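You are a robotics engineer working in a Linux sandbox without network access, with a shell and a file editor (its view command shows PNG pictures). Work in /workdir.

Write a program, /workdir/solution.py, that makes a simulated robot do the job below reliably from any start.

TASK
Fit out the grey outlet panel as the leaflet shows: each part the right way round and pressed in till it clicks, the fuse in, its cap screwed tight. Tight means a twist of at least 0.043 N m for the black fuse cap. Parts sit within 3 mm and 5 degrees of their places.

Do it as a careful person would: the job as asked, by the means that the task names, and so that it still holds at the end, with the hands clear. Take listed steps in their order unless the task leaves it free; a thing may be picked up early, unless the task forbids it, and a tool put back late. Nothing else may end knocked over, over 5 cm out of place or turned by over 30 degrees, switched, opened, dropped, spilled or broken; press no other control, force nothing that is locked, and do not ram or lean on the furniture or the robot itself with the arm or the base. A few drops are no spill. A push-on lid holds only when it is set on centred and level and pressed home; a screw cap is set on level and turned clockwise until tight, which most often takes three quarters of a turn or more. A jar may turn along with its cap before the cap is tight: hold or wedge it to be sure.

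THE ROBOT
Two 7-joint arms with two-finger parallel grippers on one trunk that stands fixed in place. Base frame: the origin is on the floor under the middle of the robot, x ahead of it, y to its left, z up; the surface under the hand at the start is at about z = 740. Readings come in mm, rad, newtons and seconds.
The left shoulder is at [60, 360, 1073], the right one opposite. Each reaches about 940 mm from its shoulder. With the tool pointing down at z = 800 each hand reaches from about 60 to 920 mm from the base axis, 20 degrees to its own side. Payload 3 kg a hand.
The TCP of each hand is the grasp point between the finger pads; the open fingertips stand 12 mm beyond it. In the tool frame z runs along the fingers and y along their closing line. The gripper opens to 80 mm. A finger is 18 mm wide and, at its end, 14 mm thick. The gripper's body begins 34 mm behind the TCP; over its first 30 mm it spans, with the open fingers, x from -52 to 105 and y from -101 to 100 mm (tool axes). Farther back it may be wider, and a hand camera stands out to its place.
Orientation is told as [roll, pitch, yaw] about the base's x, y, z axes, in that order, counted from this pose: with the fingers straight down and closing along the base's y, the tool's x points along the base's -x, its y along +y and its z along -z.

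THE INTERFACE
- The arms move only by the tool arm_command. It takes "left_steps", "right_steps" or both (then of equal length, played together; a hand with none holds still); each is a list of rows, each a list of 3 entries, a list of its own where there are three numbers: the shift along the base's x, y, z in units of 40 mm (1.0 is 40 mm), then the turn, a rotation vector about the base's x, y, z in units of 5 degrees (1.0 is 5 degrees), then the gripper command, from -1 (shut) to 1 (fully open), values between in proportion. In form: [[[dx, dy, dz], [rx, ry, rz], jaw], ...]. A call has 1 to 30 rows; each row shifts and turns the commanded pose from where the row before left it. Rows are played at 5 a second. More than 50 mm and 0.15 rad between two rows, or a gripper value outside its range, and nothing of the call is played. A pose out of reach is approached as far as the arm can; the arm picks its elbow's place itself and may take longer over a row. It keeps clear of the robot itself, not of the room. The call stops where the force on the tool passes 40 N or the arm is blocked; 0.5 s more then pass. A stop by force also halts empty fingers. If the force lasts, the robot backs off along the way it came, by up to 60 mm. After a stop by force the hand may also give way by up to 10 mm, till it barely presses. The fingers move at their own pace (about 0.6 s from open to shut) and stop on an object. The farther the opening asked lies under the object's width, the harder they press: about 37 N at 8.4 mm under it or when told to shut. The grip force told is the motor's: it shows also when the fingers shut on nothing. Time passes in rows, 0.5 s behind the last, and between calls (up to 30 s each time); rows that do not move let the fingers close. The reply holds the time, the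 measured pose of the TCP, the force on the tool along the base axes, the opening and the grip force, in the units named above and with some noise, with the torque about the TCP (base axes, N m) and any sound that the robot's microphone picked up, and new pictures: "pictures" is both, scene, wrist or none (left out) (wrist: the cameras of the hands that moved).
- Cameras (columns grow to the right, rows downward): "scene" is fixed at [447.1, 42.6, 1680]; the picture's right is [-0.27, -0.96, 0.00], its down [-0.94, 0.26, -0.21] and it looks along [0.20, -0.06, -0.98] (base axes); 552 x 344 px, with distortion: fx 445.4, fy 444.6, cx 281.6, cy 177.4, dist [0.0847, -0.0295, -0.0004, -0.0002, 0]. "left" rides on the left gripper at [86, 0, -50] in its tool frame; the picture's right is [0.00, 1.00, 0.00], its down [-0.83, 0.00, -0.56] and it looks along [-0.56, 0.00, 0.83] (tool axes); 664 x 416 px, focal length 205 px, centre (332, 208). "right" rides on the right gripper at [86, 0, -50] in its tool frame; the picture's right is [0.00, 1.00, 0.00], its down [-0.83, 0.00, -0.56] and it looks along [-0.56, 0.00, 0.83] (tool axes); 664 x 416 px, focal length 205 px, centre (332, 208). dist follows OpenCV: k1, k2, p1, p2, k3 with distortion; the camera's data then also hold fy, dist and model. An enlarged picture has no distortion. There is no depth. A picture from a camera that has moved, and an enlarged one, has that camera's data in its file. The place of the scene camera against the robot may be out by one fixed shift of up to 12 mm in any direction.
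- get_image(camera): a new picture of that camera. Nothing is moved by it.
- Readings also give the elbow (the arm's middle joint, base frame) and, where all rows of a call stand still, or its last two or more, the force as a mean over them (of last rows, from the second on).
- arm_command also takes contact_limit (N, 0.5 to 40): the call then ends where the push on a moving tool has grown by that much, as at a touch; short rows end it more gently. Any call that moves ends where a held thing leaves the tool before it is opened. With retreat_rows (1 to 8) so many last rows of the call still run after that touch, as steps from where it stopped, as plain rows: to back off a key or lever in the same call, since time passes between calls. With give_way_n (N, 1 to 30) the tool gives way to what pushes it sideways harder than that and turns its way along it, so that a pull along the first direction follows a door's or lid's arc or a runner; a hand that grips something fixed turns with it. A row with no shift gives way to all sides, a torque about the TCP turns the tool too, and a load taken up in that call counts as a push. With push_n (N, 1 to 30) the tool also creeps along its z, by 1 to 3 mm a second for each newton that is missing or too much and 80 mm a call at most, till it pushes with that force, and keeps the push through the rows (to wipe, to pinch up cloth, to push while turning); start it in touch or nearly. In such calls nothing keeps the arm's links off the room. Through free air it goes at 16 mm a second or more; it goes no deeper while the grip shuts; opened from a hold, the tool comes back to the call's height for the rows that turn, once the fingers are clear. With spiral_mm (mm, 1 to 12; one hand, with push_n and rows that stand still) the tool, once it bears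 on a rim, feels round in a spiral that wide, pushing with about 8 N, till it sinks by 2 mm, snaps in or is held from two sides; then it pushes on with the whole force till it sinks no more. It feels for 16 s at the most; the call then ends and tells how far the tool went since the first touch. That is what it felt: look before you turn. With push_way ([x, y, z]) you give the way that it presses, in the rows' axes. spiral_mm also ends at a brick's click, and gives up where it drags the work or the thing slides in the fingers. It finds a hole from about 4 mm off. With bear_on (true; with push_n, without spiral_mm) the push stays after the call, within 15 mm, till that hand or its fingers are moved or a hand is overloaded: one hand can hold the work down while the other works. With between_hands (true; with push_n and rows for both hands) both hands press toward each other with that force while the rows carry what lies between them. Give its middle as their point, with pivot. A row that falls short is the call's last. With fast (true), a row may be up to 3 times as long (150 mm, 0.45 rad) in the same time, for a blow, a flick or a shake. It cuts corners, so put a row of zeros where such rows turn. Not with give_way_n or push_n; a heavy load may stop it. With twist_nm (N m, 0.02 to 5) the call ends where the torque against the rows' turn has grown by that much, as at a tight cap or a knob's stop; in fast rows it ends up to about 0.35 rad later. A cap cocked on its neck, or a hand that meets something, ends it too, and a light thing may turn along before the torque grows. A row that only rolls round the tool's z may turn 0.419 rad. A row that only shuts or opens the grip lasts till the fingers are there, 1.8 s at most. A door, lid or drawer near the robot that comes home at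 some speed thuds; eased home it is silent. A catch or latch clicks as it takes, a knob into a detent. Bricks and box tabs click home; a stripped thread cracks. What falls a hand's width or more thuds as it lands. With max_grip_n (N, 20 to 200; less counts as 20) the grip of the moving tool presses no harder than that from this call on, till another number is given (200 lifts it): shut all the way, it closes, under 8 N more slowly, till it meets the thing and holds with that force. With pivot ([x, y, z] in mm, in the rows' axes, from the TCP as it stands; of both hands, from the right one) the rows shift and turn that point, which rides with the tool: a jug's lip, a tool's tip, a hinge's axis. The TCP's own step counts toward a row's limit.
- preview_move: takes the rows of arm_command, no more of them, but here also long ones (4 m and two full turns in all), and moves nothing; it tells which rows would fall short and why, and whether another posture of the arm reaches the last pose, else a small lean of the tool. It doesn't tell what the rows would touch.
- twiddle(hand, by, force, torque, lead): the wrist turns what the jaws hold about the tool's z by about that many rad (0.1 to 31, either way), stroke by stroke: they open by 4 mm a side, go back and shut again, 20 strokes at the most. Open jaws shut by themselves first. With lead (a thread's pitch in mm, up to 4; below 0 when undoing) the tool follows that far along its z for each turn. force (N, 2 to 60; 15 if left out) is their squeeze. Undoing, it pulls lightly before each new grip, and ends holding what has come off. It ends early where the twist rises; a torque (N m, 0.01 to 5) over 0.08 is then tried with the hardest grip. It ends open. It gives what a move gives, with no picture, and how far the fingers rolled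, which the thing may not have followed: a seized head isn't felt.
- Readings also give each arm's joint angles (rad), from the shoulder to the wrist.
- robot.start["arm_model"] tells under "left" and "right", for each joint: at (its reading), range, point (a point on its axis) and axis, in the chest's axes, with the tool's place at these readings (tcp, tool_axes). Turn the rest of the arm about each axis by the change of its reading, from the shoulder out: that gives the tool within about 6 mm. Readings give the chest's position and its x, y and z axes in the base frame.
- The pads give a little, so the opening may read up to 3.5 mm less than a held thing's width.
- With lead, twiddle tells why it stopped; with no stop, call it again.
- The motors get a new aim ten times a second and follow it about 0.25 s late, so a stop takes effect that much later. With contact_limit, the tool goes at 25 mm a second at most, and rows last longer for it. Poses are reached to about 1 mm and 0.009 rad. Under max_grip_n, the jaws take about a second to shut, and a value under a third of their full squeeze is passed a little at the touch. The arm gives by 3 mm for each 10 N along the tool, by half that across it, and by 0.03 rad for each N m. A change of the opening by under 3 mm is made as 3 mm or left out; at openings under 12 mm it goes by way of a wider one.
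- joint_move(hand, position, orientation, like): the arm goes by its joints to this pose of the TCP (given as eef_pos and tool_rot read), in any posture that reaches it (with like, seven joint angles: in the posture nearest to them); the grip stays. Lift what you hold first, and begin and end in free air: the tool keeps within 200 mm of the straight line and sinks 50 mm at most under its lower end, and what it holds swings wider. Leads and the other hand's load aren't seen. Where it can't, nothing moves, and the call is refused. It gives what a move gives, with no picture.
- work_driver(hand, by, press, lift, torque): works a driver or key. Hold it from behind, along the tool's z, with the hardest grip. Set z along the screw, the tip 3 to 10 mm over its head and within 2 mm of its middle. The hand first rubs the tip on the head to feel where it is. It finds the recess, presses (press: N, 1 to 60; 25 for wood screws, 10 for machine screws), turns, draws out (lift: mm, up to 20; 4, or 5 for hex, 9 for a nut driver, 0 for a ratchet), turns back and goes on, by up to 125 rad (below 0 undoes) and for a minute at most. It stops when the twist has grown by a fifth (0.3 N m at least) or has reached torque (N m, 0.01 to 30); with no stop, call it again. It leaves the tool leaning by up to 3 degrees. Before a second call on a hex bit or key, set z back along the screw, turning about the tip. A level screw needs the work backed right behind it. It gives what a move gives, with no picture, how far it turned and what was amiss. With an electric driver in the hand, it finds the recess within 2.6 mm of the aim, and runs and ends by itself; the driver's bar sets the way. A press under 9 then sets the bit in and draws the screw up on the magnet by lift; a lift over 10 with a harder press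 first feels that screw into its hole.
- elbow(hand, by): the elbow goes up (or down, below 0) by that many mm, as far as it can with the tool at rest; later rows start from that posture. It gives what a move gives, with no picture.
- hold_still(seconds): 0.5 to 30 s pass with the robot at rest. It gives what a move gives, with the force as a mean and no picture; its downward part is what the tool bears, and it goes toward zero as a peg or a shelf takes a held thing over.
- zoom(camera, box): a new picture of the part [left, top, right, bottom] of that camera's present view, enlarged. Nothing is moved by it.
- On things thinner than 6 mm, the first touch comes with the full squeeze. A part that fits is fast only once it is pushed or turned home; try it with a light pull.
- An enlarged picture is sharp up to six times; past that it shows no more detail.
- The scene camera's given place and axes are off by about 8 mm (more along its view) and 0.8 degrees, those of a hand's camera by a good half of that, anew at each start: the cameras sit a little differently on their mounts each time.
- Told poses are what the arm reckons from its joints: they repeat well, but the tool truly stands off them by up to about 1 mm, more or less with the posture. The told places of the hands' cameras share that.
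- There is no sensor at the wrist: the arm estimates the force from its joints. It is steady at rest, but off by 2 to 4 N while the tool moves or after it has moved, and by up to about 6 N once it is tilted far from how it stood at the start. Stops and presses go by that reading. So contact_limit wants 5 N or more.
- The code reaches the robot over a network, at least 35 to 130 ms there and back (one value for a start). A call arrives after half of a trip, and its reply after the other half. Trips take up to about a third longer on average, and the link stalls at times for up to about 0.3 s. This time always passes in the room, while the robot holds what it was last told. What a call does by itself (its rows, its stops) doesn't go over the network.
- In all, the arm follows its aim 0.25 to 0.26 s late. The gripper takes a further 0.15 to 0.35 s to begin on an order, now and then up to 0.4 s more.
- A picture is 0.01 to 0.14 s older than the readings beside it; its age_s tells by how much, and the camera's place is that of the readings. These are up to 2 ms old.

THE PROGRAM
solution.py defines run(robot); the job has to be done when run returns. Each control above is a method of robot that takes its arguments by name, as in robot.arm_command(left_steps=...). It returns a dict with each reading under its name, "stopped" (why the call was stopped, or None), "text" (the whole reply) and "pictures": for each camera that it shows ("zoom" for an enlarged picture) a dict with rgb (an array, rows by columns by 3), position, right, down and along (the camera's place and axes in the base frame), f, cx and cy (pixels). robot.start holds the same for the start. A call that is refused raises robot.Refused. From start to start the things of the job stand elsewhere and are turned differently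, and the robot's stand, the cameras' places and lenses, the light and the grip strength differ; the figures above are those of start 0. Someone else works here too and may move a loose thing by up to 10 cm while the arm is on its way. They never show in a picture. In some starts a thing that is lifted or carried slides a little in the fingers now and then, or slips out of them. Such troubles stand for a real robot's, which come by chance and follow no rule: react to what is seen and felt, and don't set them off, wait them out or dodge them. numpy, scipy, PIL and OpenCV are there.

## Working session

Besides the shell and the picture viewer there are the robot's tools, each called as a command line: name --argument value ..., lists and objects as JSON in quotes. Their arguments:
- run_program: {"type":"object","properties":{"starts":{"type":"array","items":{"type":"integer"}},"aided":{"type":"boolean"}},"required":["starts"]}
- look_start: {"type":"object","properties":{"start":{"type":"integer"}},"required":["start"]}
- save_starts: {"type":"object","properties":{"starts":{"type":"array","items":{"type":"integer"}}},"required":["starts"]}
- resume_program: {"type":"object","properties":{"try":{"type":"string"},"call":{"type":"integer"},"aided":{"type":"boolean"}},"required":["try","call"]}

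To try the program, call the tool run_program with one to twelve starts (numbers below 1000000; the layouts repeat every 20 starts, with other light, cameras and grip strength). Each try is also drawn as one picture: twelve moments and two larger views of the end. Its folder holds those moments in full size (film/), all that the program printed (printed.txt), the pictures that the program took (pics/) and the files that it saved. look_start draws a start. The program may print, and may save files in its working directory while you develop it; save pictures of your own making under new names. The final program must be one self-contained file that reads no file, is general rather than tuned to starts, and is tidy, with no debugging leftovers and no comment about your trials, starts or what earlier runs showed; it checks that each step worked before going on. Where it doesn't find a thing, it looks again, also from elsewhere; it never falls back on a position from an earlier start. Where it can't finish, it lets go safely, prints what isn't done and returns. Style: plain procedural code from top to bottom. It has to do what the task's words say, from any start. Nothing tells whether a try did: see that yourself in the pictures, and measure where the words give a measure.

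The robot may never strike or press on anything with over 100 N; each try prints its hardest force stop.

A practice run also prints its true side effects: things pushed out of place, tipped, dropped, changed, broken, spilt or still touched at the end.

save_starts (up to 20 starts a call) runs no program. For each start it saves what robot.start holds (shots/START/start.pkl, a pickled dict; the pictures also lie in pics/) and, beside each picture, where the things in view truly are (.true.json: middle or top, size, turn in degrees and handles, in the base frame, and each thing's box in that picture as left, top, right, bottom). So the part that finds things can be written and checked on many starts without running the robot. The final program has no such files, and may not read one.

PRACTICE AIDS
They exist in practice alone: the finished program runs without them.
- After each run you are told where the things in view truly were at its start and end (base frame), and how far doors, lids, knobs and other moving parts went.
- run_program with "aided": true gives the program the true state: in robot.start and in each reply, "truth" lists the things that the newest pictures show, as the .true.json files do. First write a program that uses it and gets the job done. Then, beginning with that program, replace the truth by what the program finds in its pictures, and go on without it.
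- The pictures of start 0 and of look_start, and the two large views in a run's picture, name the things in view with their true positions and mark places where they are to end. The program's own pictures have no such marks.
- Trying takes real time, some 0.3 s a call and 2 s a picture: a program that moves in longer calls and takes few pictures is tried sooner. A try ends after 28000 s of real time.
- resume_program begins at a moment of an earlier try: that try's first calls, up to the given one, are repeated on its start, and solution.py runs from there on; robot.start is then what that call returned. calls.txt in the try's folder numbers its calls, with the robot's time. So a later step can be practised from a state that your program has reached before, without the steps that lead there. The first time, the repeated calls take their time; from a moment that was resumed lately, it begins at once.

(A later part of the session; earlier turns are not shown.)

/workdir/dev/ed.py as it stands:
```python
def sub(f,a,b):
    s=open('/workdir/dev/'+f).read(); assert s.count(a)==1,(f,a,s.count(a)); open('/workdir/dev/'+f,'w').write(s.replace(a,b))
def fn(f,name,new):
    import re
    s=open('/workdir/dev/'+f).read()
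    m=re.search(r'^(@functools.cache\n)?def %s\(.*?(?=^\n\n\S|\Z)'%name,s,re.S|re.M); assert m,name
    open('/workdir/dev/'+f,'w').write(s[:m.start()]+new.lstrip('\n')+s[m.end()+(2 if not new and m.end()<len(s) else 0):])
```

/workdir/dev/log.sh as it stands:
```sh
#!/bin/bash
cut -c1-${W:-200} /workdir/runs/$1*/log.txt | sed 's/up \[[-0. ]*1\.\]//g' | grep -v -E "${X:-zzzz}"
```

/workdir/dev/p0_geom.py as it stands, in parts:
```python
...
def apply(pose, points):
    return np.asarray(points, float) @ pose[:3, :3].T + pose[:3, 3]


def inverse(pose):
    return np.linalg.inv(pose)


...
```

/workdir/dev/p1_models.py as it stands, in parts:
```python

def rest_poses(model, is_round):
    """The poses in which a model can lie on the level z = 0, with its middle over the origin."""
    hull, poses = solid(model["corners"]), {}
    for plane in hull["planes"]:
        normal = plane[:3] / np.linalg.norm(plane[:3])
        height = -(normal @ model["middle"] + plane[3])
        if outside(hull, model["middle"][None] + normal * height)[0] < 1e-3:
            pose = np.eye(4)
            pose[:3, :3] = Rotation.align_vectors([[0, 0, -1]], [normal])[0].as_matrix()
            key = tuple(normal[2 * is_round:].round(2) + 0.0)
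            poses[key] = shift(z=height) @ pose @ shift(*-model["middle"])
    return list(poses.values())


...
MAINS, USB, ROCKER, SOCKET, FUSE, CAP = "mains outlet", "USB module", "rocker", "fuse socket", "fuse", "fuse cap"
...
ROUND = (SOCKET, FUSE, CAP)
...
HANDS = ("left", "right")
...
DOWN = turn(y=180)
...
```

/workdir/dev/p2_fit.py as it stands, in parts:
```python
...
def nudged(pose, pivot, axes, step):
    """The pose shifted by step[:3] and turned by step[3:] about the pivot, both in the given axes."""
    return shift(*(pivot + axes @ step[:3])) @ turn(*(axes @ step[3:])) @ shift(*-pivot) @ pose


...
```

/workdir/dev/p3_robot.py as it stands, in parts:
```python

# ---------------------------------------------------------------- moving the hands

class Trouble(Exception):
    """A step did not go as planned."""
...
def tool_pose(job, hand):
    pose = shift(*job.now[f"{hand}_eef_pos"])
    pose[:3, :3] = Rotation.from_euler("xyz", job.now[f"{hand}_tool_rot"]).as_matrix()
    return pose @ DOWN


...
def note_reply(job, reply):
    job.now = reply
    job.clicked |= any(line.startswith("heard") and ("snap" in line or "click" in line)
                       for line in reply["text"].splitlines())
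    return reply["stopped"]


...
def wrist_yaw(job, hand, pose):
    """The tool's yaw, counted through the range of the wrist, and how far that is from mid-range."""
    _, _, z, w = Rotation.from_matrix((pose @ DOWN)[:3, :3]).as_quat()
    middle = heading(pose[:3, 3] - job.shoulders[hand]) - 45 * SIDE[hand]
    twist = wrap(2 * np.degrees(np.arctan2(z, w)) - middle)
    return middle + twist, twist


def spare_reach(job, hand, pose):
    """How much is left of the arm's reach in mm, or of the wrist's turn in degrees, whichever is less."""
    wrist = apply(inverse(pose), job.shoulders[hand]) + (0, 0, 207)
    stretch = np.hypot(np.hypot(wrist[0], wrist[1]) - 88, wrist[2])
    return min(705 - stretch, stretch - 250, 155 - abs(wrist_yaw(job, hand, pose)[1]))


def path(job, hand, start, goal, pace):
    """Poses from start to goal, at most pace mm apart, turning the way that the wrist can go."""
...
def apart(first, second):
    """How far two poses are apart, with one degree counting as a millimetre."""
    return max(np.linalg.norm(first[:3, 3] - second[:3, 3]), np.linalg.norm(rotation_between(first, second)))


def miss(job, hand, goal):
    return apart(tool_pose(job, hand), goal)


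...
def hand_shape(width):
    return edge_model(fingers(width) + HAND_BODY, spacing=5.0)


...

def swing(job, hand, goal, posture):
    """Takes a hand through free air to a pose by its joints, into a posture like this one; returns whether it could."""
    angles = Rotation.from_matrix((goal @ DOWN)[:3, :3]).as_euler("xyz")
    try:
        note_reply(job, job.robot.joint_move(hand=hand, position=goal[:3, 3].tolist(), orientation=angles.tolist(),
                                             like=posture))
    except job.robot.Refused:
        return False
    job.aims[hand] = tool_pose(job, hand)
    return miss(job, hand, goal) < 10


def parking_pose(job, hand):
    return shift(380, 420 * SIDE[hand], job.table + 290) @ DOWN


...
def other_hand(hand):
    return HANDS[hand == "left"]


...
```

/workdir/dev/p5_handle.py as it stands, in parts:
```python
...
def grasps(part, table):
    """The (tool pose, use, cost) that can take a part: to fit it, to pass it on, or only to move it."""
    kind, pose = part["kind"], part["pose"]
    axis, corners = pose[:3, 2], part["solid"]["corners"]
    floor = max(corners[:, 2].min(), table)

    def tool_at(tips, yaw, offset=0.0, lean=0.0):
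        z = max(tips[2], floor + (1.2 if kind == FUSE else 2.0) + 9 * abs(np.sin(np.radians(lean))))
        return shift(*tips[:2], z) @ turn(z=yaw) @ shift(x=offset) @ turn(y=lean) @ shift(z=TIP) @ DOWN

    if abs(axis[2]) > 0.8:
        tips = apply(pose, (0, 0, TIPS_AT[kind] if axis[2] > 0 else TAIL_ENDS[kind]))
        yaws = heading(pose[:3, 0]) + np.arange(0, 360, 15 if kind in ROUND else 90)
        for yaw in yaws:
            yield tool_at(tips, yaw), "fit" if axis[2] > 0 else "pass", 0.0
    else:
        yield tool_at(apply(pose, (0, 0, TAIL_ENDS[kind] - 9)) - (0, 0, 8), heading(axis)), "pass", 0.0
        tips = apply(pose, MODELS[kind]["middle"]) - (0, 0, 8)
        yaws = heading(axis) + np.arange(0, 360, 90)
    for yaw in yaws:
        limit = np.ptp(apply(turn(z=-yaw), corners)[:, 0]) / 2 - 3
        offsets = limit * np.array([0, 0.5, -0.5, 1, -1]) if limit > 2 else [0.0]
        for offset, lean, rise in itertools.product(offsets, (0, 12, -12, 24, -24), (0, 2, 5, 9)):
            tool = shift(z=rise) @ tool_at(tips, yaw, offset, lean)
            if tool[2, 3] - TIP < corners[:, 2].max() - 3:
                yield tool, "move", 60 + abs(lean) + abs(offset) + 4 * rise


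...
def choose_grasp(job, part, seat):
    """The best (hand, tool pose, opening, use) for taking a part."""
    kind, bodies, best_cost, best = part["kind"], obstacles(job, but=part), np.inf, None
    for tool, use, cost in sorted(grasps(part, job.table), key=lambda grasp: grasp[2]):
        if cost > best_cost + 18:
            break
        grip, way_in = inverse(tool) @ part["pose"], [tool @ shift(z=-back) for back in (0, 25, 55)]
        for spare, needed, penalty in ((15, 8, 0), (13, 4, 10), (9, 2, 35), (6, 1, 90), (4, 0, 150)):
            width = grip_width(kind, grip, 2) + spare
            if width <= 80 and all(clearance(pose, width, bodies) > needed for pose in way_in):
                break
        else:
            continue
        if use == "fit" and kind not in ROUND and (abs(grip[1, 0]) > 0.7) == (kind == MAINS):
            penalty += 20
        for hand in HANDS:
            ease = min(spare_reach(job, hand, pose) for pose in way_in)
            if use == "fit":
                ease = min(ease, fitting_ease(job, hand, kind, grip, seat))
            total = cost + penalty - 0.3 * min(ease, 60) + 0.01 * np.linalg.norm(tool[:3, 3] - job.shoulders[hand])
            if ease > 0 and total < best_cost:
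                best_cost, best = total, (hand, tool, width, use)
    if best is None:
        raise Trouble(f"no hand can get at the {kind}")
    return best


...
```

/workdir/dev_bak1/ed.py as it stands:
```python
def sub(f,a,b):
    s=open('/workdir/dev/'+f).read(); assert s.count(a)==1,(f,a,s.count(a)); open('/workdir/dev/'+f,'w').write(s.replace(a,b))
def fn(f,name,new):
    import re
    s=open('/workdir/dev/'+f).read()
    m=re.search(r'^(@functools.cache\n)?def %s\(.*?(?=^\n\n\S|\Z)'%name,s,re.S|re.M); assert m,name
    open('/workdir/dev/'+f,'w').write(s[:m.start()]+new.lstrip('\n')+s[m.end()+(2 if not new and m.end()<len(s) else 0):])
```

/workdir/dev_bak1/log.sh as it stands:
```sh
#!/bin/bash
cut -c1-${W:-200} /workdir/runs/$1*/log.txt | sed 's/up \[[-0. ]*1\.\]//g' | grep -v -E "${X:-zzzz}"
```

```bash
cd /workdir; cat dev/dbg.py; cat dev/chaos.json; ls runs | tail -8; X='reply None|panel 0|creep left|identify|again|push|cal |leaflet' W=220 dev/log.sh 023_start14 | tail -80
```

```text
def draw(view, items, name=None, gamma=0.75):
    im=(255*(view['rgb']/255.)**gamma).astype(np.uint8).copy()
    for k,(model,pose) in enumerate(items):
        _,px,_=visible_edges(model,pose,view)
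        for u,v in px: cv2.circle(im,(int(round(u*16)),int(round(v*16))),12,((255,255,0),(255,0,255),(0,255,255))[k%3],-1,cv2.LINE_AA,4)
    if name: cv2.imwrite(name,im[:,:,::-1])
    return im
def montage(ims,cols,name,sc=1):
    ims=[cv2.resize(i,(int(664*sc),int(416*sc)),interpolation=cv2.INTER_AREA) for i in ims]
    while len(ims)%cols: ims.append(np.zeros_like(ims[0]))
    cv2.imwrite('/workdir/view/'+name+'.png',np.vstack([np.hstack(ims[i:i+cols]) for i in range(0,len(ims),cols)])[:,:,::-1])
def loadv(run,n):
    f=glob.glob('/workdir/runs/%s*/v%03d.pkl'%(run,n))[0]
    d=pickle.load(open(f,'rb')); d['rgb']=cv2.imread(f[:-3]+'png')[:,:,::-1].copy()
    d['fingers']=[moved(solid(c),d['tool']) for c in fingers(d['opening'])] if 'tool' in d else []
    return add_edges(d)
def loadjob(run):
    return SimpleNamespace(**pickle.load(open(glob.glob('/workdir/runs/%s*/job.pkl'%run)[0],'rb')))
def P(pose): return '(%.2f %.2f %.2f yaw %.2f up %s)' % (*pose[:3, 3], heading(pose[:3, 0]), pose[:3, 2].round(3).tolist())
{"0":["seat"],"1":["panel"],"2":["side"],"3":["panel","mat"],"4":["panel"],"5":["panel"],"6":["seat","mat"]}
018_start9
019_start9
020_start11
020_start12
021_start11
022_start11
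023_start13
023_start14
[ 361 474.3 v73] grasp mains outlet right fit (572.9 -24.3 806.8 yaw -0.8 ) open 61 gap 13.9 reach 76
[ 371 496.8 v74] closed (573.0 -24.4 806.5 yaw -0.9 ) open 44.7 F [0.9 0.  2.4] grip (0.0 -0.0 -10.2 yaw -0.2 up [-0.   -0.01  1.  ])
[ 373 498.4 v75] grip 0.95 (0.1 -1.2 -10.4 yaw -0.1 )
[ 374 500.2 v76] grip 0.94 (-0.0 -1.2 -10.4 yaw -0.2 )
[ 381 507.4 v77] inserted (564.0 -17.8 790.6 yaw 0.1 ) open 44.7 F [ 0.9 -0.3  0.6] part-seat [ 0.23 -0.    3.83]
[ 392 522.4 v79] height mains outlet -0.13 0.89
[ 392 522.4 v79] STEP 2 USB module call 246
[ 394 526.9 v80] grasp USB module left fit (663.8 281.8 769.9 yaw -7.4 ) open 43 gap 76.5 reach 110
[ 399 537.1 v81] closed (663.8 281.4 769.9 yaw -7.4 ) open 26.8 F [-0.6  0.3  0.3] grip (-0.4 -0.0 -9.4 yaw 89.9 up [-0.01 -0.    1.  ])
[ 400 538.7 v82] grip 0.98 (-0.4 -0.1 -9.5 yaw 90.0 up [-0.01  0.    1.  ])
[ 403 543.2 v82] CHAOS drop side USB module (490.4 170.1 825.2 yaw 89.9 up [ 0.86 -0.    0.51])
[ 406 548.0 v82] PRINT The USB module: chaos
[ 412 560.3 v84] height USB module None 0.22
[ 436 593.7 v90] grasp USB module left pass (512.4 170.2 763.2 yaw -90.1 ) open 35 gap 57.1 reach 133
[ 445 613.9 v91] closed (512.2 170.0 763.3 yaw -90.1 ) open 18.7 F [-0.9  1.7  1.4] grip (-0.3 -0.0 -18.4 yaw 0.0 )
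[ 447 615.5 v92] grip 0.62 (-1.4 -0.0 -17.1 yaw 0.2 up [-0.04  0.   -1.  ])
[ 454 623.6 v93] grip 0.76 (-2.8 0.3 -16.4 yaw 0.8 up [-0.05  0.02 -1.  ])
[ 465 638.1 v94] closed (452.1 -28.5 924.0 yaw -87.3 up [ 0.01 -0.99 -0.12]) open 23.0 F [ 1.   3.7 -2.1] grip (-1.0 -0.0 -9.3 yaw -0.2 )
[ 471 647.0 v95] grip 0.47 (-0.6 -1.2 -10.0 yaw -0.3 up [-0.03  0.01  1.  ])
[ 478 655.1 v96] flipped
[ 478 655.1 v96] grip 0.71 (0.2 -1.2 -8.8 yaw 179.8 up [0.08 0.01 1.  ])
[ 486 666.5 v97]    reply stopped in row 4 (right hand): the force on the tool changed by as much as was asked; the commanded pose now l []
[ 490 670.6 v97] inserted (581.5 30.9 789.3 yaw -179.6 up [ 0.08 -0.02  1.  ]) open 23.0 F [0.4 2.3 0.7] part-seat [0.13 0.86 4.3 ]
[ 495 678.3 v97]    reply stopped in row 5 (right hand): the force on the tool changed by as much as was asked; the commanded pose now l []
[ 506 688.3 v99] height USB module -0.09 0.92
[ 506 688.3 v99] STEP 3 rocker call 331
[ 509 695.4 v100] grasp rocker left fit (410.2 -292.3 768.1 yaw 32.8 ) open 47 gap 96.7 reach 15
[ 512 702.8 v100] TROUBLE in move the left hand cannot get to [ 410. -292.  823.] ['(409.9 -277.5 827.7 yaw 32.0 ) open 46.8 F [0.5 0.5 0.1]', '(380.6 -419.2 1031.5 yaw 0.2 up [ 0.   -0.01  1.  ]) open 49
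[ 512 702.8 v100] PRINT The rocker: the left hand cannot get to [ 410. -292.  823.]
[ 513 706.0 v100] TROUBLE in move the left hand cannot get to [ 410. -278.  888.] ['(409.9 -277.4 831.4 yaw 32.0 ) open 46.8 F [ 1.   0.6 -1.1]', '(380.6 -419.3 1031.5 yaw 0.2 up [ 0.   -0.01  1.  ]) open
[ 515 709.5 v100] TROUBLE in move the right hand cannot get to [595. -70. 851.] ['(409.9 -277.4 831.4 yaw 32.0 ) open 46.8 F [ 1.   0.4 -1.2]', '(380.6 -419.3 1031.5 yaw 0.2 up [ 0.   -0.01  1.  ]) open 4
[ 530 733.3 v105] grasp rocker left fit (410.3 -292.4 768.2 yaw 32.9 ) open 47 gap 96.5 reach 15
[ 536 745.4 v105] TROUBLE in move the left hand cannot get to [ 410. -292.  823.] ['(409.1 -278.5 826.0 yaw 32.3 ) open 46.8 F [-0.2  1.1 -0.1]', '(380.1 -420.3 1029.8 yaw -0.1 up [-0.01  0.    1.  ]) open 7
[ 536 745.4 v105] PRINT The rocker: the left hand cannot get to [ 410. -292.  823.]
[ 537 748.6 v105] TROUBLE in move the left hand cannot get to [ 409. -278.  886.] ['(409.2 -278.4 830.0 yaw 32.3 ) open 46.8 F [-0.2  1.6 -0.1]', '(380.1 -420.1 1029.8 yaw -0.1 up [-0.01  0.    1.  ]) open 7
[ 539 752.1 v105] TROUBLE in move the right hand cannot get to [595. -70. 851.] ['(409.2 -278.4 830.0 yaw 32.3 ) open 46.8 F [-0.2  1.6  0.1]', '(380.1 -420.1 1029.8 yaw -0.1 up [-0.01  0.    1.  ]) open 49.
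[ 554 775.0 v110] grasp rocker left fit (410.2 -292.5 768.4 yaw 33.0 ) open 47 gap 96.6 reach 15
[ 559 786.9 v110] TROUBLE in move the left hand cannot get to [ 410. -292.  823.] ['(410.3 -278.8 827.9 yaw 32.2 ) open 46.8 F [-1.4  0.1 -0.9]', '(379.6 -420.4 1029.7 yaw -0.1 up [0.   0.01 1.  ]) open 7
[ 559 786.9 v110] PRINT The rocker: the left hand cannot get to [ 410. -292.  823.]
[ 561 790.0 v110] TROUBLE in move the left hand cannot get to [ 410. -279.  888.] ['(410.3 -278.7 831.9 yaw 32.2 ) open 46.8 F [-0.4  0.2  0.2]', '(379.6 -420.5 1029.7 yaw -0.1 up [0.   0.01 1.  ]) open 7
[ 563 793.7 v110] TROUBLE in move the right hand cannot get to [595. -70. 851.] ['(410.3 -278.8 831.9 yaw 32.2 ) open 46.8 F [-0.5  0.3  0.4]', '(379.4 -420.6 1029.8 yaw 0.0 ) open 49.6 F 
[ 578 816.7 v115] grasp rocker left fit (410.4 -292.3 768.1 yaw 32.8 ) open 47 gap 96.4 reach 15
[ 584 829.9 v115] TROUBLE in move the left hand cannot get to [ 410. -292.  823.] ['(409.6 -279.1 827.8 yaw 32.4 ) open 46.8 F [-1.2 -1.  -0.2]', '(379.5 -420.1 1029.5 yaw -0.1 ) open 79.6
[ 584 829.9 v115] PRINT The rocker: the left hand cannot get to [ 410. -292.  823.]
[ 585 833.1 v115] TROUBLE in move the left hand cannot get to [ 410. -279.  888.] ['(410.4 -279.4 833.4 yaw 32.4 ) open 46.8 F [-1.4 -1.5 -0.3]', '(379.5 -420.2 1029.5 yaw -0.1 ) open 79.6
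[ 588 836.5 v115] TROUBLE in move the right hand cannot get to [595. -70. 851.] ['(410.4 -279.4 833.5 yaw 32.4 ) open 46.8 F [-1.3 -1.5 -0.2]', '(379.5 -420.2 1029.5 yaw -0.1 ) open 49.6 F
[ 685 922.2 v123] grasp rocker left fit (410.5 -292.4 768.1 yaw 32.8 ) open 47 gap 96.5 reach 15
[ 691 939.0 v123] TROUBLE in move the left hand cannot get to [ 410. -292.  823.] ['(410.5 -278.1 827.1 yaw 32.3 up [-0.   -0.01  1.  ]) open 46.8 F [-1.4 -0.7  0.8]', '(379.6 -419.8 1030.5 yaw 0.0 ) open
[ 691 939.0 v123] PRINT The rocker: the left hand cannot get to [ 410. -292.  823.]
[ 693 942.2 v123] TROUBLE in move the left hand cannot get to [ 410. -278.  887.] ['(410.5 -278.1 827.1 yaw 32.3 up [-0.   -0.01  1.  ]) open 46.8 F [-1.5 -0.7  0.5]', '(379.6 -419.8 1030.5 yaw 0.0 ) open
[ 694 945.7 v123] TROUBLE in move the right hand cannot get to [595. -70. 851.] ['(410.5 -278.0 827.1 yaw 32.3 up [-0.   -0.01  1.  ]) open 46.8 F [-1.5 -0.7  0.8]', '(379.6 -419.8 1030.5 yaw 0.0 ) open 4
[ 728 985.0 v129] grasp rocker left fit (410.5 -292.5 768.0 yaw 32.9 ) open 47 gap 96.4 reach 15
[ 734 999.0 v129] TROUBLE in move the left hand cannot get to [ 411. -293.  823.] ['(409.8 -278.6 829.4 yaw 31.9 ) open 46.8 F [-0.7 -0.1  0.4]', '(379.6 -420.0 1030.0 yaw -0.0 ) open 79.6 F 
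[ 734 999.0 v129] PRINT The rocker: the left hand cannot get to [ 411. -293.  823.]
[ 736 1002.2 v129] TROUBLE in move the left hand cannot get to [ 410. -278.  889.] ['(409.8 -278.5 829.3 yaw 31.9 ) open 46.8 F [-0.6 -0.1  0.4]', '(379.6 -420.0 1030.0 yaw -0.0 ) open 79.6 F
[ 738 1006.1 v129] TROUBLE in move the right hand cannot get to [595. -70. 851.] ['(409.8 -278.5 829.3 yaw 31.9 ) open 46.8 F [-0.8  0.   0.5]', '(379.6 -420.0 1030.0 yaw -0.0 ) open 49.6 F [
[ 744 1020.2 v131] unwound left [-0.86, -0.829, 0.661, 2.777, 0.525, 1.133, -0.621] [0.234, -0.726, -0.419, 2.793, -0.318, 1.052, 0.077]
[ 753 1031.5 v134] grasp rocker left fit (410.4 -292.3 768.4 yaw 33.1 ) open 47 gap 96.2 reach 15
[ 759 1045.1 v134] TROUBLE in move the left hand cannot get to [ 410. -292.  823.] ['(409.6 -278.6 827.2 yaw 32.2 ) open 46.8 F [-0.8  0.   1.4]', '(379.5 -420.2 1030.2 yaw -0.2 ) open 79.6 F [0
[ 759 1045.1 v134] PRINT The rocker: the left hand cannot get to [ 410. -292.  823.]
[ 760 1048.2 v134] TROUBLE in move the left hand cannot get to [ 410. -279.  887.] ['(409.8 -278.7 828.3 yaw 32.2 ) open 46.8 F [-0.4 -0.3  1.4]', '(379.5 -420.2 1030.2 yaw -0.2 ) open 79.6 F [0
[ 762 1051.7 v134] TROUBLE in move the right hand cannot get to [595. -70. 851.] ['(409.8 -278.7 828.3 yaw 32.2 ) open 46.8 F [-0.4 -0.3  1.5]', '(379.5 -420.2 1030.2 yaw -0.2 ) open 49.6 F [0.1
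[ 777 1074.1 v139] grasp rocker left fit (410.3 -292.4 768.5 yaw 33.0 ) open 47 gap 96.4 reach 15
[ 782 1086.1 v139] TROUBLE in move the left hand cannot get to [ 410. -292.  823.] ['(409.6 -277.8 827.2 yaw 32.4 ) open 46.8 F [-2.1 -0.3  0.8]', '(380.1 -419.7 1030.3 yaw -0.0 ) open 79.
[ 782 1086.1 v139] PRINT The rocker: the left hand cannot get to [ 410. -292.  823.]
[ 783 1089.3 v139] TROUBLE in move the left hand cannot get to [ 409. -278.  887.] ['(409.6 -277.7 830.2 yaw 32.3 ) open 46.8 F [-1.7 -0.9  0. ]', '(380.1 -419.9 1030.3 yaw -0.0 ) open 79.
[ 785 1093.3 v139] TROUBLE in move the right hand cannot get to [595. -70. 851.] ['(409.6 -277.8 830.2 yaw 32.3 ) open 46.8 F [-1.8 -0.7  0. ]', '(380.1 -419.9 1030.3 yaw -0.0 ) open 49.6 
[ 812 1129.1 v145] changed []
[ 828 1133.9 v147] locate [ 410.84 -278.98  743.31] rocker 0.87 (409.5 -292.5 760.6 yaw 123.1 up [ 0.01 -0.    1.  ])
[ 828 1133.9 v147] grasp rocker left fit (409.5 -292.5 769.6 yaw 33.1 ) open 47 gap 97.1 reach 15
[ 838 1157.2 v147] TROUBLE in move the left hand cannot get to [ 409. -293.  825.] ['(408.7 -276.5 830.0 yaw 32.5 ) open 46.8 F [-0.3  0.7  0.5]', '(380.0 -420.3 1030.5 yaw -0.1 ) open 79.
[ 838 1157.2 v147] PRINT The rocker: the left hand cannot get to [ 409. -293.  825.]
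[ 839 1160.3 v147] TROUBLE in move the left hand cannot get to [ 409. -276.  890.] ['(408.6 -276.4 831.5 yaw 32.5 ) open 46.8 F [-0.2  0.5  0.5]', '(379.9 -420.4 1030.5 yaw -0.1 ) open 79.
[ 841 1163.8 v147] TROUBLE in move the right hand cannot get to [595. -70. 851.] ['(408.6 -276.4 831.5 yaw 32.5 ) open 46.8 F [-0.2  0.3  0.5]', '(379.9 -420.4 1030.5 yaw -0.1 ) open 49.6 
[ 857 1187.8 v152] grasp rocker left fit (410.4 -292.4 768.1 yaw 32.9 ) open 47 gap 96.5 reach 15
[ 862 1200.1 v152] TROUBLE in move the left hand cannot get to [ 410. -292.  823.] ['(408.8 -276.9 826.9 yaw 32.1 ) open 46.8 F [-0.1  0.1  0.5]', '(380.0 -419.4 1029.8 yaw 0.1 ) open 79.6
[ 862 1200.1 v152] PRINT The rocker: the left hand cannot get to [ 410. -292.  823.]
[ 863 1203.3 v152] TROUBLE in move the left hand cannot get to [ 409. -277.  887.] ['(408.8 -276.9 828.0 yaw 32.1 ) open 46.8 F [0.4 0.2 0.3]', '(380.0 -419.4 1029.8 yaw 0.1 ) open 79.6 F 
[ 865 1206.5 v152] TROUBLE in move the left hand cannot get to [ 409. -277.  888.] ['(408.8 -276.9 828.0 yaw 32.1 ) open 46.8 F [0.2 0.1 0.2]', '(380.0 -419.4 1029.9 yaw 0.1 ) open 79.6 F 
[ 865 1206.5 v152] PRINT Not fitted: rocker, fuse socket, fuse, fuse cap.
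```

```bash
cd /workdir; X='zzzz' W=260 dev/log.sh 023_start13 | grep -n -E 'v11[0-9]\]' | head -50
```

```text
132:[ 477 735.0 v111] leaflet [[810.0, -171.0, 740.0], [1003.0, -156.0, 1005.0], [1003.0, -156.0, 740.0], [778.0, 247.0, 740.0], [970.0, 262.0, 1005.0], [970.0, 262.0, 740.0]]
133:[ 483 739.8 v112] identify [ 466. -113.  740.] 7 9 0.76 rocker (466.2 -113.2 745.4 yaw -99.9 up [-0.03 -0.19 -0.98])
134:[ 483 739.8 v112] grasp rocker right pass (466.4 -112.0 763.8 yaw -9.9 ) open 45 gap 39.2 reach 69
135:[ 485 744.1 v113] again 0.78 (466.1 -113.4 745.9 yaw -100.2 up [-0.03 -0.19 -0.98]) was (466.2 -113.2 745.4 yaw -99.9 up [-0.03 -0.19 -0.98])
136:[ 488 751.3 v113] closed (466.5 -112.8 764.7 yaw -10.2 ) open 28.1 F [ 1.9 -2.2  3. ] grip (0.1 -1.0 -18.7 yaw -90.0 up [ 0.   -0.19 -0.98])
137:[ 490 752.9 v114] grip 0.61 (-0.5 -2.6 -17.4 yaw -90.0 up [ 0.02 -0.16 -0.99])
138:[ 494 760.5 v114]    reply stopped (right hand): the held thing left the tool; the commanded pose is now the measured one ['heard: thud', 'stopped (right hand): the held thing left the tool; the commanded pose is now the measured one']
139:[ 495 763.1 v114]    reply None ['heard: thud']
140:[ 496 763.1 v115] TROUBLE in check_grip the rocker is not seen in the right hand ['(380.0 420.4 1030.1 yaw -0.2 ) open 79.7 F [-0.8 -1.4 -0.8]', '(468.8 1.4 922.2 yaw 94.6 up [ 0.   -1.    0.08]) open 0.0 F [-0.4 -1.5 -1.8]']
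141:[ 496 763.1 v115] PRINT The rocker: the rocker is not seen in the right hand
142:[ 502 776.1 v116] panel 0.97 right (628.9 30.0 776.4 yaw 0.1 )
143:[ 502 776.1 v117] height rocker None 0.33
```

```bash
cd /workdir; cat dev/x_probe.py; for r in 021_start11 022_start11; do echo == $r; W=230 dev/log.sh $r | head -50; done
```

```text
def run(robot):
    job = begin(robot); job.panel = shift(630,-70,776)
    def show(tag, hand):
        _log(tag, hand, _t_(job, hand)[:22], job.now[hand+'_joint angles'], job.now[hand+'_elbow'])
    for tilt, giver, x, y in ((42,'right',460,0),(48,'left',400,80),(45,'right',520,90),(90,'left',460,0),(90,'right',400,-80),(90,'right',520,80)):
          try:
            taker, side = other_hand(giver), SIDE[giver]
            for h in HANDS: park(job, h)
            job.jaws[giver] = 12
            travel(job, giver, shift(600, 200*side, 850) @ turn(z=50*side) @ DOWN)
            giving = turn(x=-side * tilt) @ turn(z=-side * 90) @ DOWN
            lowest = apply(giving, hand_shape(0)["corners"])[:, 2].min()
            giving = shift(x, y, 740 + 100 - lowest) @ giving
            _log('--- tilt', tilt, giver, x, y)
            travel(job, giver, shift(*giving[:3, 3]) @ turn(z=-side * 90) @ DOWN); show('there', giver)
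            _log(swing(job, giver, giving, FACING_POSTURE)); show('giving', giver)
            taking = shift(0, -side*32, 0) @ shift(*giving[:3, 3]) @ turn(x=side * tilt) @ turn(z=side * 90) @ DOWN
            job.jaws[taker] = 30
            _log(swing(job, taker, taking @ shift(z=-130), FACING_POSTURE)); show('pre', taker)
            move(job, taker, taking @ shift(z=-10)); show('taking', taker)
            move(job, giver, giving @ shift(z=-110)); show('back', giver); park(job, giver); show('parked', giver)
            travel(job, taker, shift(610, 118*side, 860) @ DOWN); show('panel', taker)
          except Trouble as e:
            for h in HANDS: show('fail', h)
            free_hands(job)
== 021_start11
[   4   8.1 v0] --- tilt 45 mode 0
[   7  12.8 v0] giving right (459.7 -0.6 867.4 yaw 90.0 up [ 0.   -0.71  0.71]) open 12.1 [-0.656, 0.909, 1.073, 2.468, -0.674, -0.014, -0.759] [321.0, -468.9, 1236.0]
[   9  17.8 v0] pre left (460.0 122.6 960.0 yaw -90.3 up [0.   0.7  0.71]) open 30.0  [1.756, -0.621, -1.412, 2.677, 0.394, 0.335, -1.639] [171.8, 514.9, 1337.0]
[  10  19.1 v0] taking left (459.5 39.6 875.8 yaw -89.7 up [0.   0.71 0.71]) open 30.0 F [2.382, -0.77, -1.859, 2.562, 0.436, 0.021, -1.693] [286.1, 465.1, 1284.1]
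[  16  31.0 v0] unwound right [-2.473, 0.949, 2.33, 2.759, -0.674, 1.232, 0.377] [0.234, -0.723, -0.419, 2.791, -0.314, 1.052, 0.068]
[  16  31.0 v0] parked right (380.0 -420.2 1030.1 yaw 0.2 ) open 12.1 F [ 1. [0.234, -0.723, -0.419, 2.791, -0.314, 1.052, 0.068] [-81.0, -427.9, 1360.1]
[  21  39.2 v0] TROUBLE in move the left hand cannot get to [ 610. -118.  860.] ['(582.5 -88.0 862.7 yaw -16.4 up [-0.14  0.04  0.99]) open 30.0 F [-2.  -1.3  3.5]', '(380.0 -420.2 1030.2 yaw 0.2 ) open 12.1 F [ 0.6 -
[  21  39.2 v0] fail left (582.5 -88.0 862.7 yaw -16.4 up [-0.14  0.04  0.99]) open 30 [2.859, -1.576, -1.59, 1.67, -1.712, 1.485, 1.107] [385.9, 369.0, 1070.1]
[  21  39.2 v0] fail right (380.0 -420.2 1030.2 yaw 0.2 ) open 12.1 F [ 0. [0.234, -0.723, -0.419, 2.791, -0.314, 1.052, 0.068] [-81.0, -427.9, 1360.1]
[  24  46.8 v0] unwound left [1.082, -1.45, -1.035, 2.697, -1.033, 1.679, 0.702] [0.237, -0.723, -0.422, 2.791, -0.314, 1.051, 0.072]
[  26  49.8 v0] --- tilt 45 mode 1
[  28  54.7 v0] giving right (460.8 0.4 869.3 yaw 89.7 up [-0.01 -0.71  0.71]) open 12.1  [-0.63, 0.846, 1.138, 2.51, -0.155, -0.049, -1.169] [314.1, -451.9, 1256.0]
[  31  59.5 v0] pre left (458.7 125.0 961.8 yaw -89.7 up [-0.    0.71  0.71]) open 30 [1.765, -0.81, -1.517, 2.695, -0.126, 0.314, -1.26] [184.0, 565.9, 1294.0]
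[  32  61.6 v0]   elbow left (459.0 125.0 961.8 yaw -89.7 up [-0.    0.71  0.71]) open 30 [1.431, -0.227, -1.049, 2.606, 1.066, 0.613, -2.091] [127.1, 400.1, 1389.9]
[  33  63.1 v0] taking left (459.8 39.3 875.8 yaw -89.8 up [-0.    0.71  0.71]) open 30. [1.506, 0.36, -0.958, 2.431, 1.7, 0.888, -2.375] [137.0, 209.1, 1351.8]
[  39  74.9 v0] unwound right [-2.459, 0.96, 2.314, 2.758, -0.688, 1.234, 0.386] [0.239, -0.721, -0.421, 2.789, -0.319, 1.056, 0.077]
[  39  74.9 v0] parked right (380.0 -420.2 1029.8 yaw 0.1 up [0.01 0.   1.  ]) open 12.1  [0.239, -0.721, -0.421, 2.789, -0.319, 1.056, 0.077] [-79.9, -429.1, 1360.0]
[  39  76.0 v0]   elbow left (459.6 39.2 876.0 yaw -90.2 up [0.   0.71 0.71]) open 30.0 F [1.342, 0.297, -0.787, 2.428, 1.658, 0.82, -2.386] [150.9, 228.9, 1357.9]
[  41  80.5 v0] straight left (459.9 31.7 868.5 yaw 0.2 up [ 0.   -0.01  1.  ]) open 30.0  [1.859, 0.625, -1.15, 2.278, 0.85, 0.785, 0.115] [72.1, 135.1, 1309.1]
[  42  82.0 v0]   elbow left (460.0 31.9 868.4 yaw 0.2 up [ 0.   -0.01  1.  ]) open 30.0  [1.337, 0.312, -0.625, 2.327, 0.321, 0.588, 0.466] [144.0, 214.9, 1352.9]
[  43  84.3 v0] panel left (609.6 -118.1 860.0 yaw 0.2 up [-0.    0.01  1.  ]) open 30. [1.056, 0.862, -0.457, 1.407, 0.426, 0.965, 0.499] [232.9, 127.1, 1222.2]
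[  47  91.6 v0] --- tilt 45 mode 2
[  49  96.4 v0] giving right (460.0 -0.1 869.9 yaw 90.1 up [ 0.   -0.71  0.7 ]) open 12.1 [-0.634, 0.841, 1.168, 2.512, -0.002, -0.04, -1.306] [312.1, -450.9, 1259.0]
[  53 104.3 v0] pre left (459.8 124.4 961.2 yaw 179.8 up [0.   0.71 0.7 ]) open 30.0  [1.777, -1.285, -1.642, 2.609, -1.018, 0.579, -2.224] [203.1, 641.9, 1156.2]
[  55 107.0 v0]   elbow left (460.7 124.8 961.3 yaw 179.9 up [-0.    0.71  0.71]) open 30 [1.628, -0.349, -1.244, 2.62, 0.915, 0.511, -3.576] [143.0, 437.9, 1379.0]
[  55 108.5 v0] taking left (459.6 39.0 875.9 yaw -180.0 up [0.   0.71 0.71]) open 30.0  [2.412, -0.726, -1.848, 2.534, 0.67, 0.052, -3.447] [281.9, 452.0, 1294.1]
[  61 120.4 v0] unwound right [-2.463, 0.956, 2.325, 2.754, -0.681, 1.243, 0.389] [0.236, -0.723, -0.421, 2.791, -0.312, 1.052, 0.073]
[  61 120.4 v0] parked right (380.1 -419.9 1030.2 yaw -0.1 ) open 12.1 F  [0.236, -0.723, -0.421, 2.791, -0.312, 1.052, 0.073] [-81.1, -428.1, 1360.0]
[  62 121.4 v0]   elbow left (459.8 39.0 875.9 yaw 180.0 up [0.   0.71 0.71]) open 30.0 F [2.431, -0.7, -1.85, 2.519, 0.792, 0.072, -3.541] [279.0, 444.0, 1300.1]
[  67 131.1 v0] straight left (459.9 32.6 869.8 yaw -0.1 ) open 30.0 F [-1 [2.454, -1.288, -1.66, 2.225, -1.391, 1.33, 1.501] [347.9, 490.0, 1153.9]
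[  67 133.0 v0]   elbow left (459.7 33.1 869.4 yaw 0.0 ) open 30.0 F [-1.2 - [2.838, -0.438, -2.185, 2.311, -0.599, 0.658, 1.101] [249.0, 349.1, 1339.1]
[  69 137.2 v0] TROUBLE in move the left hand cannot get to [ 610. -118.  860.] ['(566.8 -73.9 863.3 yaw -0.0 up [-0.   -0.01  1.  ]) open 30.0 F [-0.8 -0.7  1.7]', '(380.2 -420.0 1030.3 yaw -0.1 ) open 12.1 F [ 2.
[  69 137.2 v0] fail left (566.8 -73.9 863.3 yaw -0.0 up [-0.   -0.01  1.  ]) open 30. [2.859, -1.545, -1.597, 1.641, -1.546, 1.548, 1.356] [386.0, 368.8, 1078.9]
[  69 137.2 v0] fail right (380.2 -420.0 1030.3 yaw -0.1 ) open 12.1 F  [0.234, -0.723, -0.419, 2.791, -0.312, 1.052, 0.073] [-80.9, -428.0, 1360.2]
[  73 145.0 v0] unwound left [1.077, -1.438, -1.035, 2.697, -1.028, 1.667, 0.695] [0.236, -0.724, -0.421, 2.793, -0.316, 1.051, 0.072]
[  74 147.9 v0] --- tilt 90 mode 0
[  77 155.1 v0] giving right (458.8 -0.4 930.5 yaw -55.2 up [-0. -1. -0.]) open 12.1 F [  [0.82, 0.379, -0.428, 2.44, 2.019, 1.566, -2.754] [211.9, -247.0, 1339.0]
[  80 162.0 v0] pre left (459.8 162.6 929.8 yaw 100.5 up [-0.  1. -0.]) open 30.0 F [ [0.093, 0.298, -0.119, 2.52, 1.564, 1.607, -2.817] [231.1, 354.1, 1351.2]
[  81 163.6 v0] taking left (460.1 42.2 929.7 yaw 120.8 up [-0.  1. -0.]) open 30.0 F [- [0.241, 0.325, 0.049, 2.47, 1.838, 1.457, -2.81] [233.1, 313.0, 1346.1]
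[  83 170.9 v0] parked right (379.3 -419.5 1030.9 yaw 0.2 ) open 12.1 F [ [-0.737, -0.771, 0.545, 2.784, 0.421, 1.093, -0.534] [-36.9, -213.6, 1349.1]
[  86 178.2 v0] panel left (608.4 -118.2 859.9 yaw -0.3 ) open 30.0 F [-0. [1.326, 1.044, -0.881, 1.375, 0.84, 1.114, 0.316] [194.0, 85.0, 1187.1]
[  91 187.3 v0] unwound left [2.248, 0.846, -2.45, 2.772, 0.548, 1.148, -0.635] [0.237, -0.723, -0.422, 2.791, -0.318, 1.052, 0.079]
[  92 190.3 v0] --- tilt 90 mode 1
[  95 196.2 v0] giving right (459.4 -0.1 929.9 yaw 11.4 up [ 0. -1.  0.]) open 12.1 F [ 1 [-0.759, 1.627, 1.119, 1.998, -2.459, -0.464, 0.581] [339.0, -521.9, 1019.2]
[  99 203.2 v0] pre left (459.4 162.3 929.6 yaw 126.2 up [-0.  1. -0.]) open 30.0 F [ [0.023, 0.3, -0.049, 2.52, 1.555, 1.595, -2.824] [231.8, 360.0, 1351.1]
[  99 204.0 v0]   elbow left (459.4 162.2 929.7 yaw 128.1 up [ 0.  1. -0.]) open 30.0 F [ [0.024, 0.298, -0.049, 2.522, 1.555, 1.595, -2.824] [231.8, 360.0, 1351.1]
[ 100 205.6 v0] taking left (460.2 41.8 930.3 yaw 121.9 up [-0.  1. -0.]) open 30.0 F [- [0.175, 0.33, 0.115, 2.466, 1.827, 1.445, -2.819] [235.1, 319.1, 1346.0]
[ 102 208.9 v0] TROUBLE in move the right hand cannot get to [ 460. -110.  930.] ['(460.2 41.9 930.3 yaw 121.9 up [-0.  1. -0.]) open 30.0 F [-6.2  0.2  1.8]', '(457.4 -106.4 930.1 yaw 102.7 up [-0.01 -1.    0.01]) open 12.1 F [ 0
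[ 102 208.9 v0] fail left (460.2 41.9 930.3 yaw 121.9 up [-0.  1. -0.]) open 30.0 F [- [0.175, 0.328, 0.115, 2.466, 1.829, 1.445, -2.819] [235.1, 319.1, 1346.0]
[ 102 208.9 v0] fail right (457.4 -106.4 930.1 yaw 102.7 up [-0.01 -1.    0.01]) open 1 [-1.035, 1.63, 1.169, 2.056, -2.855, -0.571, 0.951] [285.0, -591.2, 1022.0]
== 022_start11
[   4   8.7 v0] --- tilt 42 right 460 0
[   7  13.6 v0] there right (461.0 0.1 883.7 yaw 8 [0.047, 0.342, 0.675, 2.25, -0.353, 0.656, -0.592] [224.0, -300.9, 1349.1]
[   8  16.9 v0] True
[   8  16.9 v0] giving right (460.0 0.4 883.3 yaw 8 [0.939, 0.248, -0.276, 2.36, 1.555, 0.609, -2.262] [168.9, -249.0, 1360.0]
[  10  20.4 v0] True
[  10  20.4 v0] pre left (460.2 119.2 979.3 yaw [0.155, -0.15, 0.232, 2.571, 1.148, 0.784, -2.065] [89.1, 336.0, 1397.1]
[  11  21.7 v0] taking left (459.5 37.9 891.1 yaw  [0.265, 0.18, 0.335, 2.436, 1.431, 0.545, -2.274] [180.9, 299.1, 1370.1]
[  11  23.0 v0] back right (459.7 -74.0 964.8 yaw [0.86, -0.065, -0.353, 2.525, 1.201, 0.658, -2.059] [118.0, -335.8, 1392.9]
[  13  26.6 v0] parked right (379.5 -420.1 1030.2 y [0.239, -0.724, -0.424, 2.791, -0.318, 1.054, 0.075] [-81.0, -429.0, 1360.1]
[  15  31.4 v0] panel left (610.1 -118.1 860.9 ya [1.121, 0.894, -0.55, 1.395, 0.503, 0.993, 0.463] [224.9, 117.1, 1215.8]
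[  18  35.8 v0] unwound left [0.677, -0.955, -0.815, 2.758, -0.682, 1.236, 0.382] [0.677, -0.955, -0.815, 2.758, -0.682, 1.236, 0.382]
[  19  38.7 v0] --- tilt 48 left 400 80
[  22  43.7 v0] there left (398.6 80.1 894.9 yaw  [1.168, 0.002, -0.476, 2.601, -0.003, 0.538, -0.88] [124.2, 307.0, 1389.1]
[  23  46.7 v0] True
[  23  46.7 v0] giving left (399.5 80.0 894.5 yaw  [1.049, 0.01, -0.506, 2.66, 1.634, 0.698, -2.487] [132.2, 315.1, 1388.1]
[  25  50.4 v0] True
[  25  50.4 v0] pre right (399.7 -48.6 981.5 yaw [0.506, -0.201, 0.112, 2.653, 1.433, 0.674, -2.133] [71.0, -343.8, 1398.9]
[  26  51.9 v0] taking right (399.7 40.8 900.9 yaw  [0.597, 0.166, 0.208, 2.431, 1.763, 0.534, -2.396] [159.1, -271.9, 1371.0]
[  26  53.3 v0] back left (400.6 161.7 967.6 yaw [0.848, -0.368, -0.55, 2.806, 1.091, 0.688, -2.152] [59.9, 424.8, 1393.0]
[  28  57.0 v0] parked left (380.1 420.1 1029.3 ya [0.23, -0.724, -0.417, 2.794, -0.312, 1.045, 0.068] [-81.2, 427.1, 1360.3]
[  31  62.0 v0] panel right (609.5 118.1 859.1 yaw [1.185, 0.927, -0.642, 1.396, 0.606, 1.012, 0.41] [216.2, -107.9, 1210.0]
[  33  66.3 v0] unwound right [0.744, -1.011, -0.867, 2.751, -0.74, 1.279, 0.429] [0.744, -1.011, -0.867, 2.751, -0.74, 1.279, 0.429]
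[  34  69.7 v0] --- tilt 45 right 520 90
[  36  74.6 v0] there right (521.0 90.3 888.3 yaw  [1.127, 0.545, -0.386, 1.845, 0.276, 0.798, -0.969] [186.0, -166.0, 1304.0]
[  38  77.2 v0] True
[  38  77.2 v0] giving right (519.8 89.7 888.8 yaw  [1.311, 0.55, -0.665, 2.037, 1.656, 0.82, -2.117] [166.2, -159.9, 1308.1]
[  40  81.0 v0] True
[  40  81.0 v0] pre left (520.4 214.1 981.0 yaw [0.07, -0.037, 0.021, 2.438, 1.025, 0.97, -2.187] [131.1, 353.2, 1392.1]
[  40  82.5 v0] taking left (519.8 128.3 895.8 yaw [0.086, 0.201, 0.232, 2.389, 1.265, 0.735, -2.327] [200.0, 329.0, 1366.9]
[  41  84.6 v0] back right (520.3 13.2 966.9 yaw  [1.316, 0.251, -0.771, 2.215, 1.403, 0.813, -2.053] [150.1, -242.9, 1363.9]
[  43  88.4 v0] parked right (380.0 -419.5 1030.5 y [0.236, -0.724, -0.417, 2.791, -0.316, 1.054, 0.077] [-81.0, -427.9, 1359.9]
[  45  93.3 v0] panel left (610.0 -117.9 859.6 ya [1.096, 0.883, -0.515, 1.396, 0.476, 0.986, 0.471] [229.1, 121.0, 1217.9]
[  47  97.7 v0] unwound left [0.656, -0.93, -0.801, 2.759, -0.661, 1.216, 0.363] [0.656, -0.93, -0.801, 2.759, -0.661, 1.216, 0.363]
[  48 100.7 v0] --- tilt 90 left 460 0
[  50 105.6 v0] there left (459.6 -0.6 949.7 yaw  [1.145, 0.145, -0.415, 2.239, 0.084, 0.771, -0.895] [140.1, 264.2, 1374.8]
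[  52 108.9 v0] True
[  52 108.9 v0] giving left (460.2 0.2 949.9 yaw - [0.721, 0.309, -0.328, 2.447, 1.983, 1.501, -2.735] [205.9, 267.9, 1349.9]
[  54 114.2 v0] True
[  54 114.2 v0] pre right (459.4 -162.1 950.1 ya [0.436, 0.258, -0.461, 2.543, 1.602, 1.679, -2.773] [214.0, -329.0, 1360.0]
[  55 115.7 v0] taking right (460.3 -41.6 950.1 yaw [0.574, 0.274, -0.281, 2.491, 1.88, 1.524, -2.749] [209.1, -290.9, 1356.0]
[  55 117.1 v0] back left (459.5 109.4 950.2 yaw [0.565, 0.264, -0.449, 2.536, 1.735, 1.63, -2.761] [209.1, 308.1, 1359.0]
[  57 121.6 v0] parked left (380.5 420.3 1030.2 ya [0.236, -0.719, -0.421, 2.787, -0.312, 1.054, 0.073] [-80.0, 428.0, 1360.0]
[  60 128.5 v0] panel right (609.6 118.2 859.1 yaw [1.307, 1.035, -0.857, 1.365, 0.813, 1.112, 0.33] [198.0, -87.0, 1188.1]
[  65 138.6 v0] unwound right [2.267, 0.836, -2.466, 2.775, 0.534, 1.14, -0.627] [0.237, -0.728, -0.424, 2.794, -0.321, 1.051, 0.075]
[  66 141.9 v0] --- tilt 90 right 400 -80
[  68 146.9 v0] there right (401.2 -79.4 950.4 yaw [0.559, -0.126, 0.131, 2.56, 0.03, 0.709, -0.904] [89.9, -328.9, 1397.0]
[  68 146.9 v0] REFUSED joint_move it found no way there; nothing moved
[  68 146.9 v0] False
[  68 146.9 v0] giving right (401.2 -79.4 950.4 yaw [0.559, -0.126, 0.131, 2.56, 0.03, 0.709, -0.904] [89.9, -328.9, 1397.0]
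[  70 151.5 v0] True
```

```bash
cd /workdir; cp -r dev dev_bak2; cat > /tmp/e1.py <<'EOF'
exec(open('/workdir/dev/ed.py').read())
# rest_poses belongs with the geometry
s=open('/workdir/dev/p1_models.py').read()
i=s.index('def rest_poses'); j=s.index('# ------')
rp=s[i:j].rstrip('\n')+'\n'
open('/workdir/dev/p1_models.py','w').write('\n\n'+s[j:])
g=open('/workdir/dev/p0_geom.py').read().rstrip('\n')+'\n\n\n'+rp
open('/workdir/dev/p0_geom.py','w').write(g)

fn('p3_robot.py','spare_reach','''
def spare_reach(job, hand, pose):
    """What is left of the arm's reach, of the room to the parked hand or of the wrist's turn (degrees): the least."""
    wrist = apply(inverse(pose), job.shoulders[hand]) + (0, 0, 207)
    stretch = np.hypot(np.hypot(wrist[0], wrist[1]) - 88, wrist[2])
    room = np.linalg.norm((pose - parking_pose(job, other_hand(hand)))[:2, 3]) - 260
    return min(705 - stretch, stretch - 250, room, 155 - abs(wrist_yaw(job, hand, pose)[1]))
''')
fn('p3_robot.py','swing','''
def swing(job, hand, goal, posture):
    """Takes a hand through free air to a pose by its joints, into a posture like this; returns whether it could."""
    angles = Rotation.from_matrix((goal @ DOWN)[:3, :3]).as_euler("xyz")
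    try:
        reply = job.robot.joint_move(hand=hand, position=goal[:3, 3].tolist(), orientation=angles.tolist(), like=posture)
    except job.robot.Refused:
        return False
    stopped = note_reply(job, reply)
    job.aims[hand] = tool_pose(job, hand)
    if stopped:
        raise Trouble(f"the {hand} hand was stopped: {stopped}")
    return miss(job, hand, goal) < 10
''')
sub('p5_handle.py','''        for yaw in yaws:
            yield tool_at(tips, yaw), "fit" if axis[2] > 0 else "pass", 0.0
''','''        slant = np.degrees(np.cross((0, 0, axis[2]), axis)) if abs(axis[2]) < 0.995 else np.zeros(3)
        for yaw in yaws:
            tool = nudged(tool_at(tips, yaw), tips, np.eye(3), np.array([0, 0, 0, *slant]))
            yield tool, "fit" if axis[2] > 0 else "pass", 0.0
''')
sub('p5_handle.py','''            continue
        if use == "fit" and kind not in ROUND and (abs(grip[1, 0]) > 0.7) == (kind == MAINS):
            penalty += 20
        for hand in HANDS:
''','''            continue
        if apply(tool, hand_shape(round(width))["corners"])[:, 2].min() < job.table + 0.5:
            continue
        if use == "fit" and kind not in ROUND and (abs(grip[1, 0]) > 0.7) == (kind == MAINS):
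            penalty += 20
        for hand in HANDS:
''')
sub('p5_handle.py','''            total = cost + penalty - 0.3 * min(ease, 60) + 0.01 * np.linalg.norm(tool[:3, 3] - job.shoulders[hand])
''','''            total = cost + penalty - 0.3 * min(ease, 60) + 0.01 * np.linalg.norm(tool[:3, 3] - job.shoulders[hand])
            total += 40 * sum(other == hand and apart(tool, pose) < 20 for other, pose in job.failed_grasps)
''')
EOF
python3 /tmp/e1.py; grep -n "def pick" -A32 dev/p5_handle.py | head -5
```

```text
138:def pick(job, part, seat):
139-    """Picks a loose part up; returns the hand and what its grip is good for."""
140-    kind = part["kind"]
141-    for _ in range(3):
142-        hand, tool, width, use = choose_grasp(job, part, seat)
```

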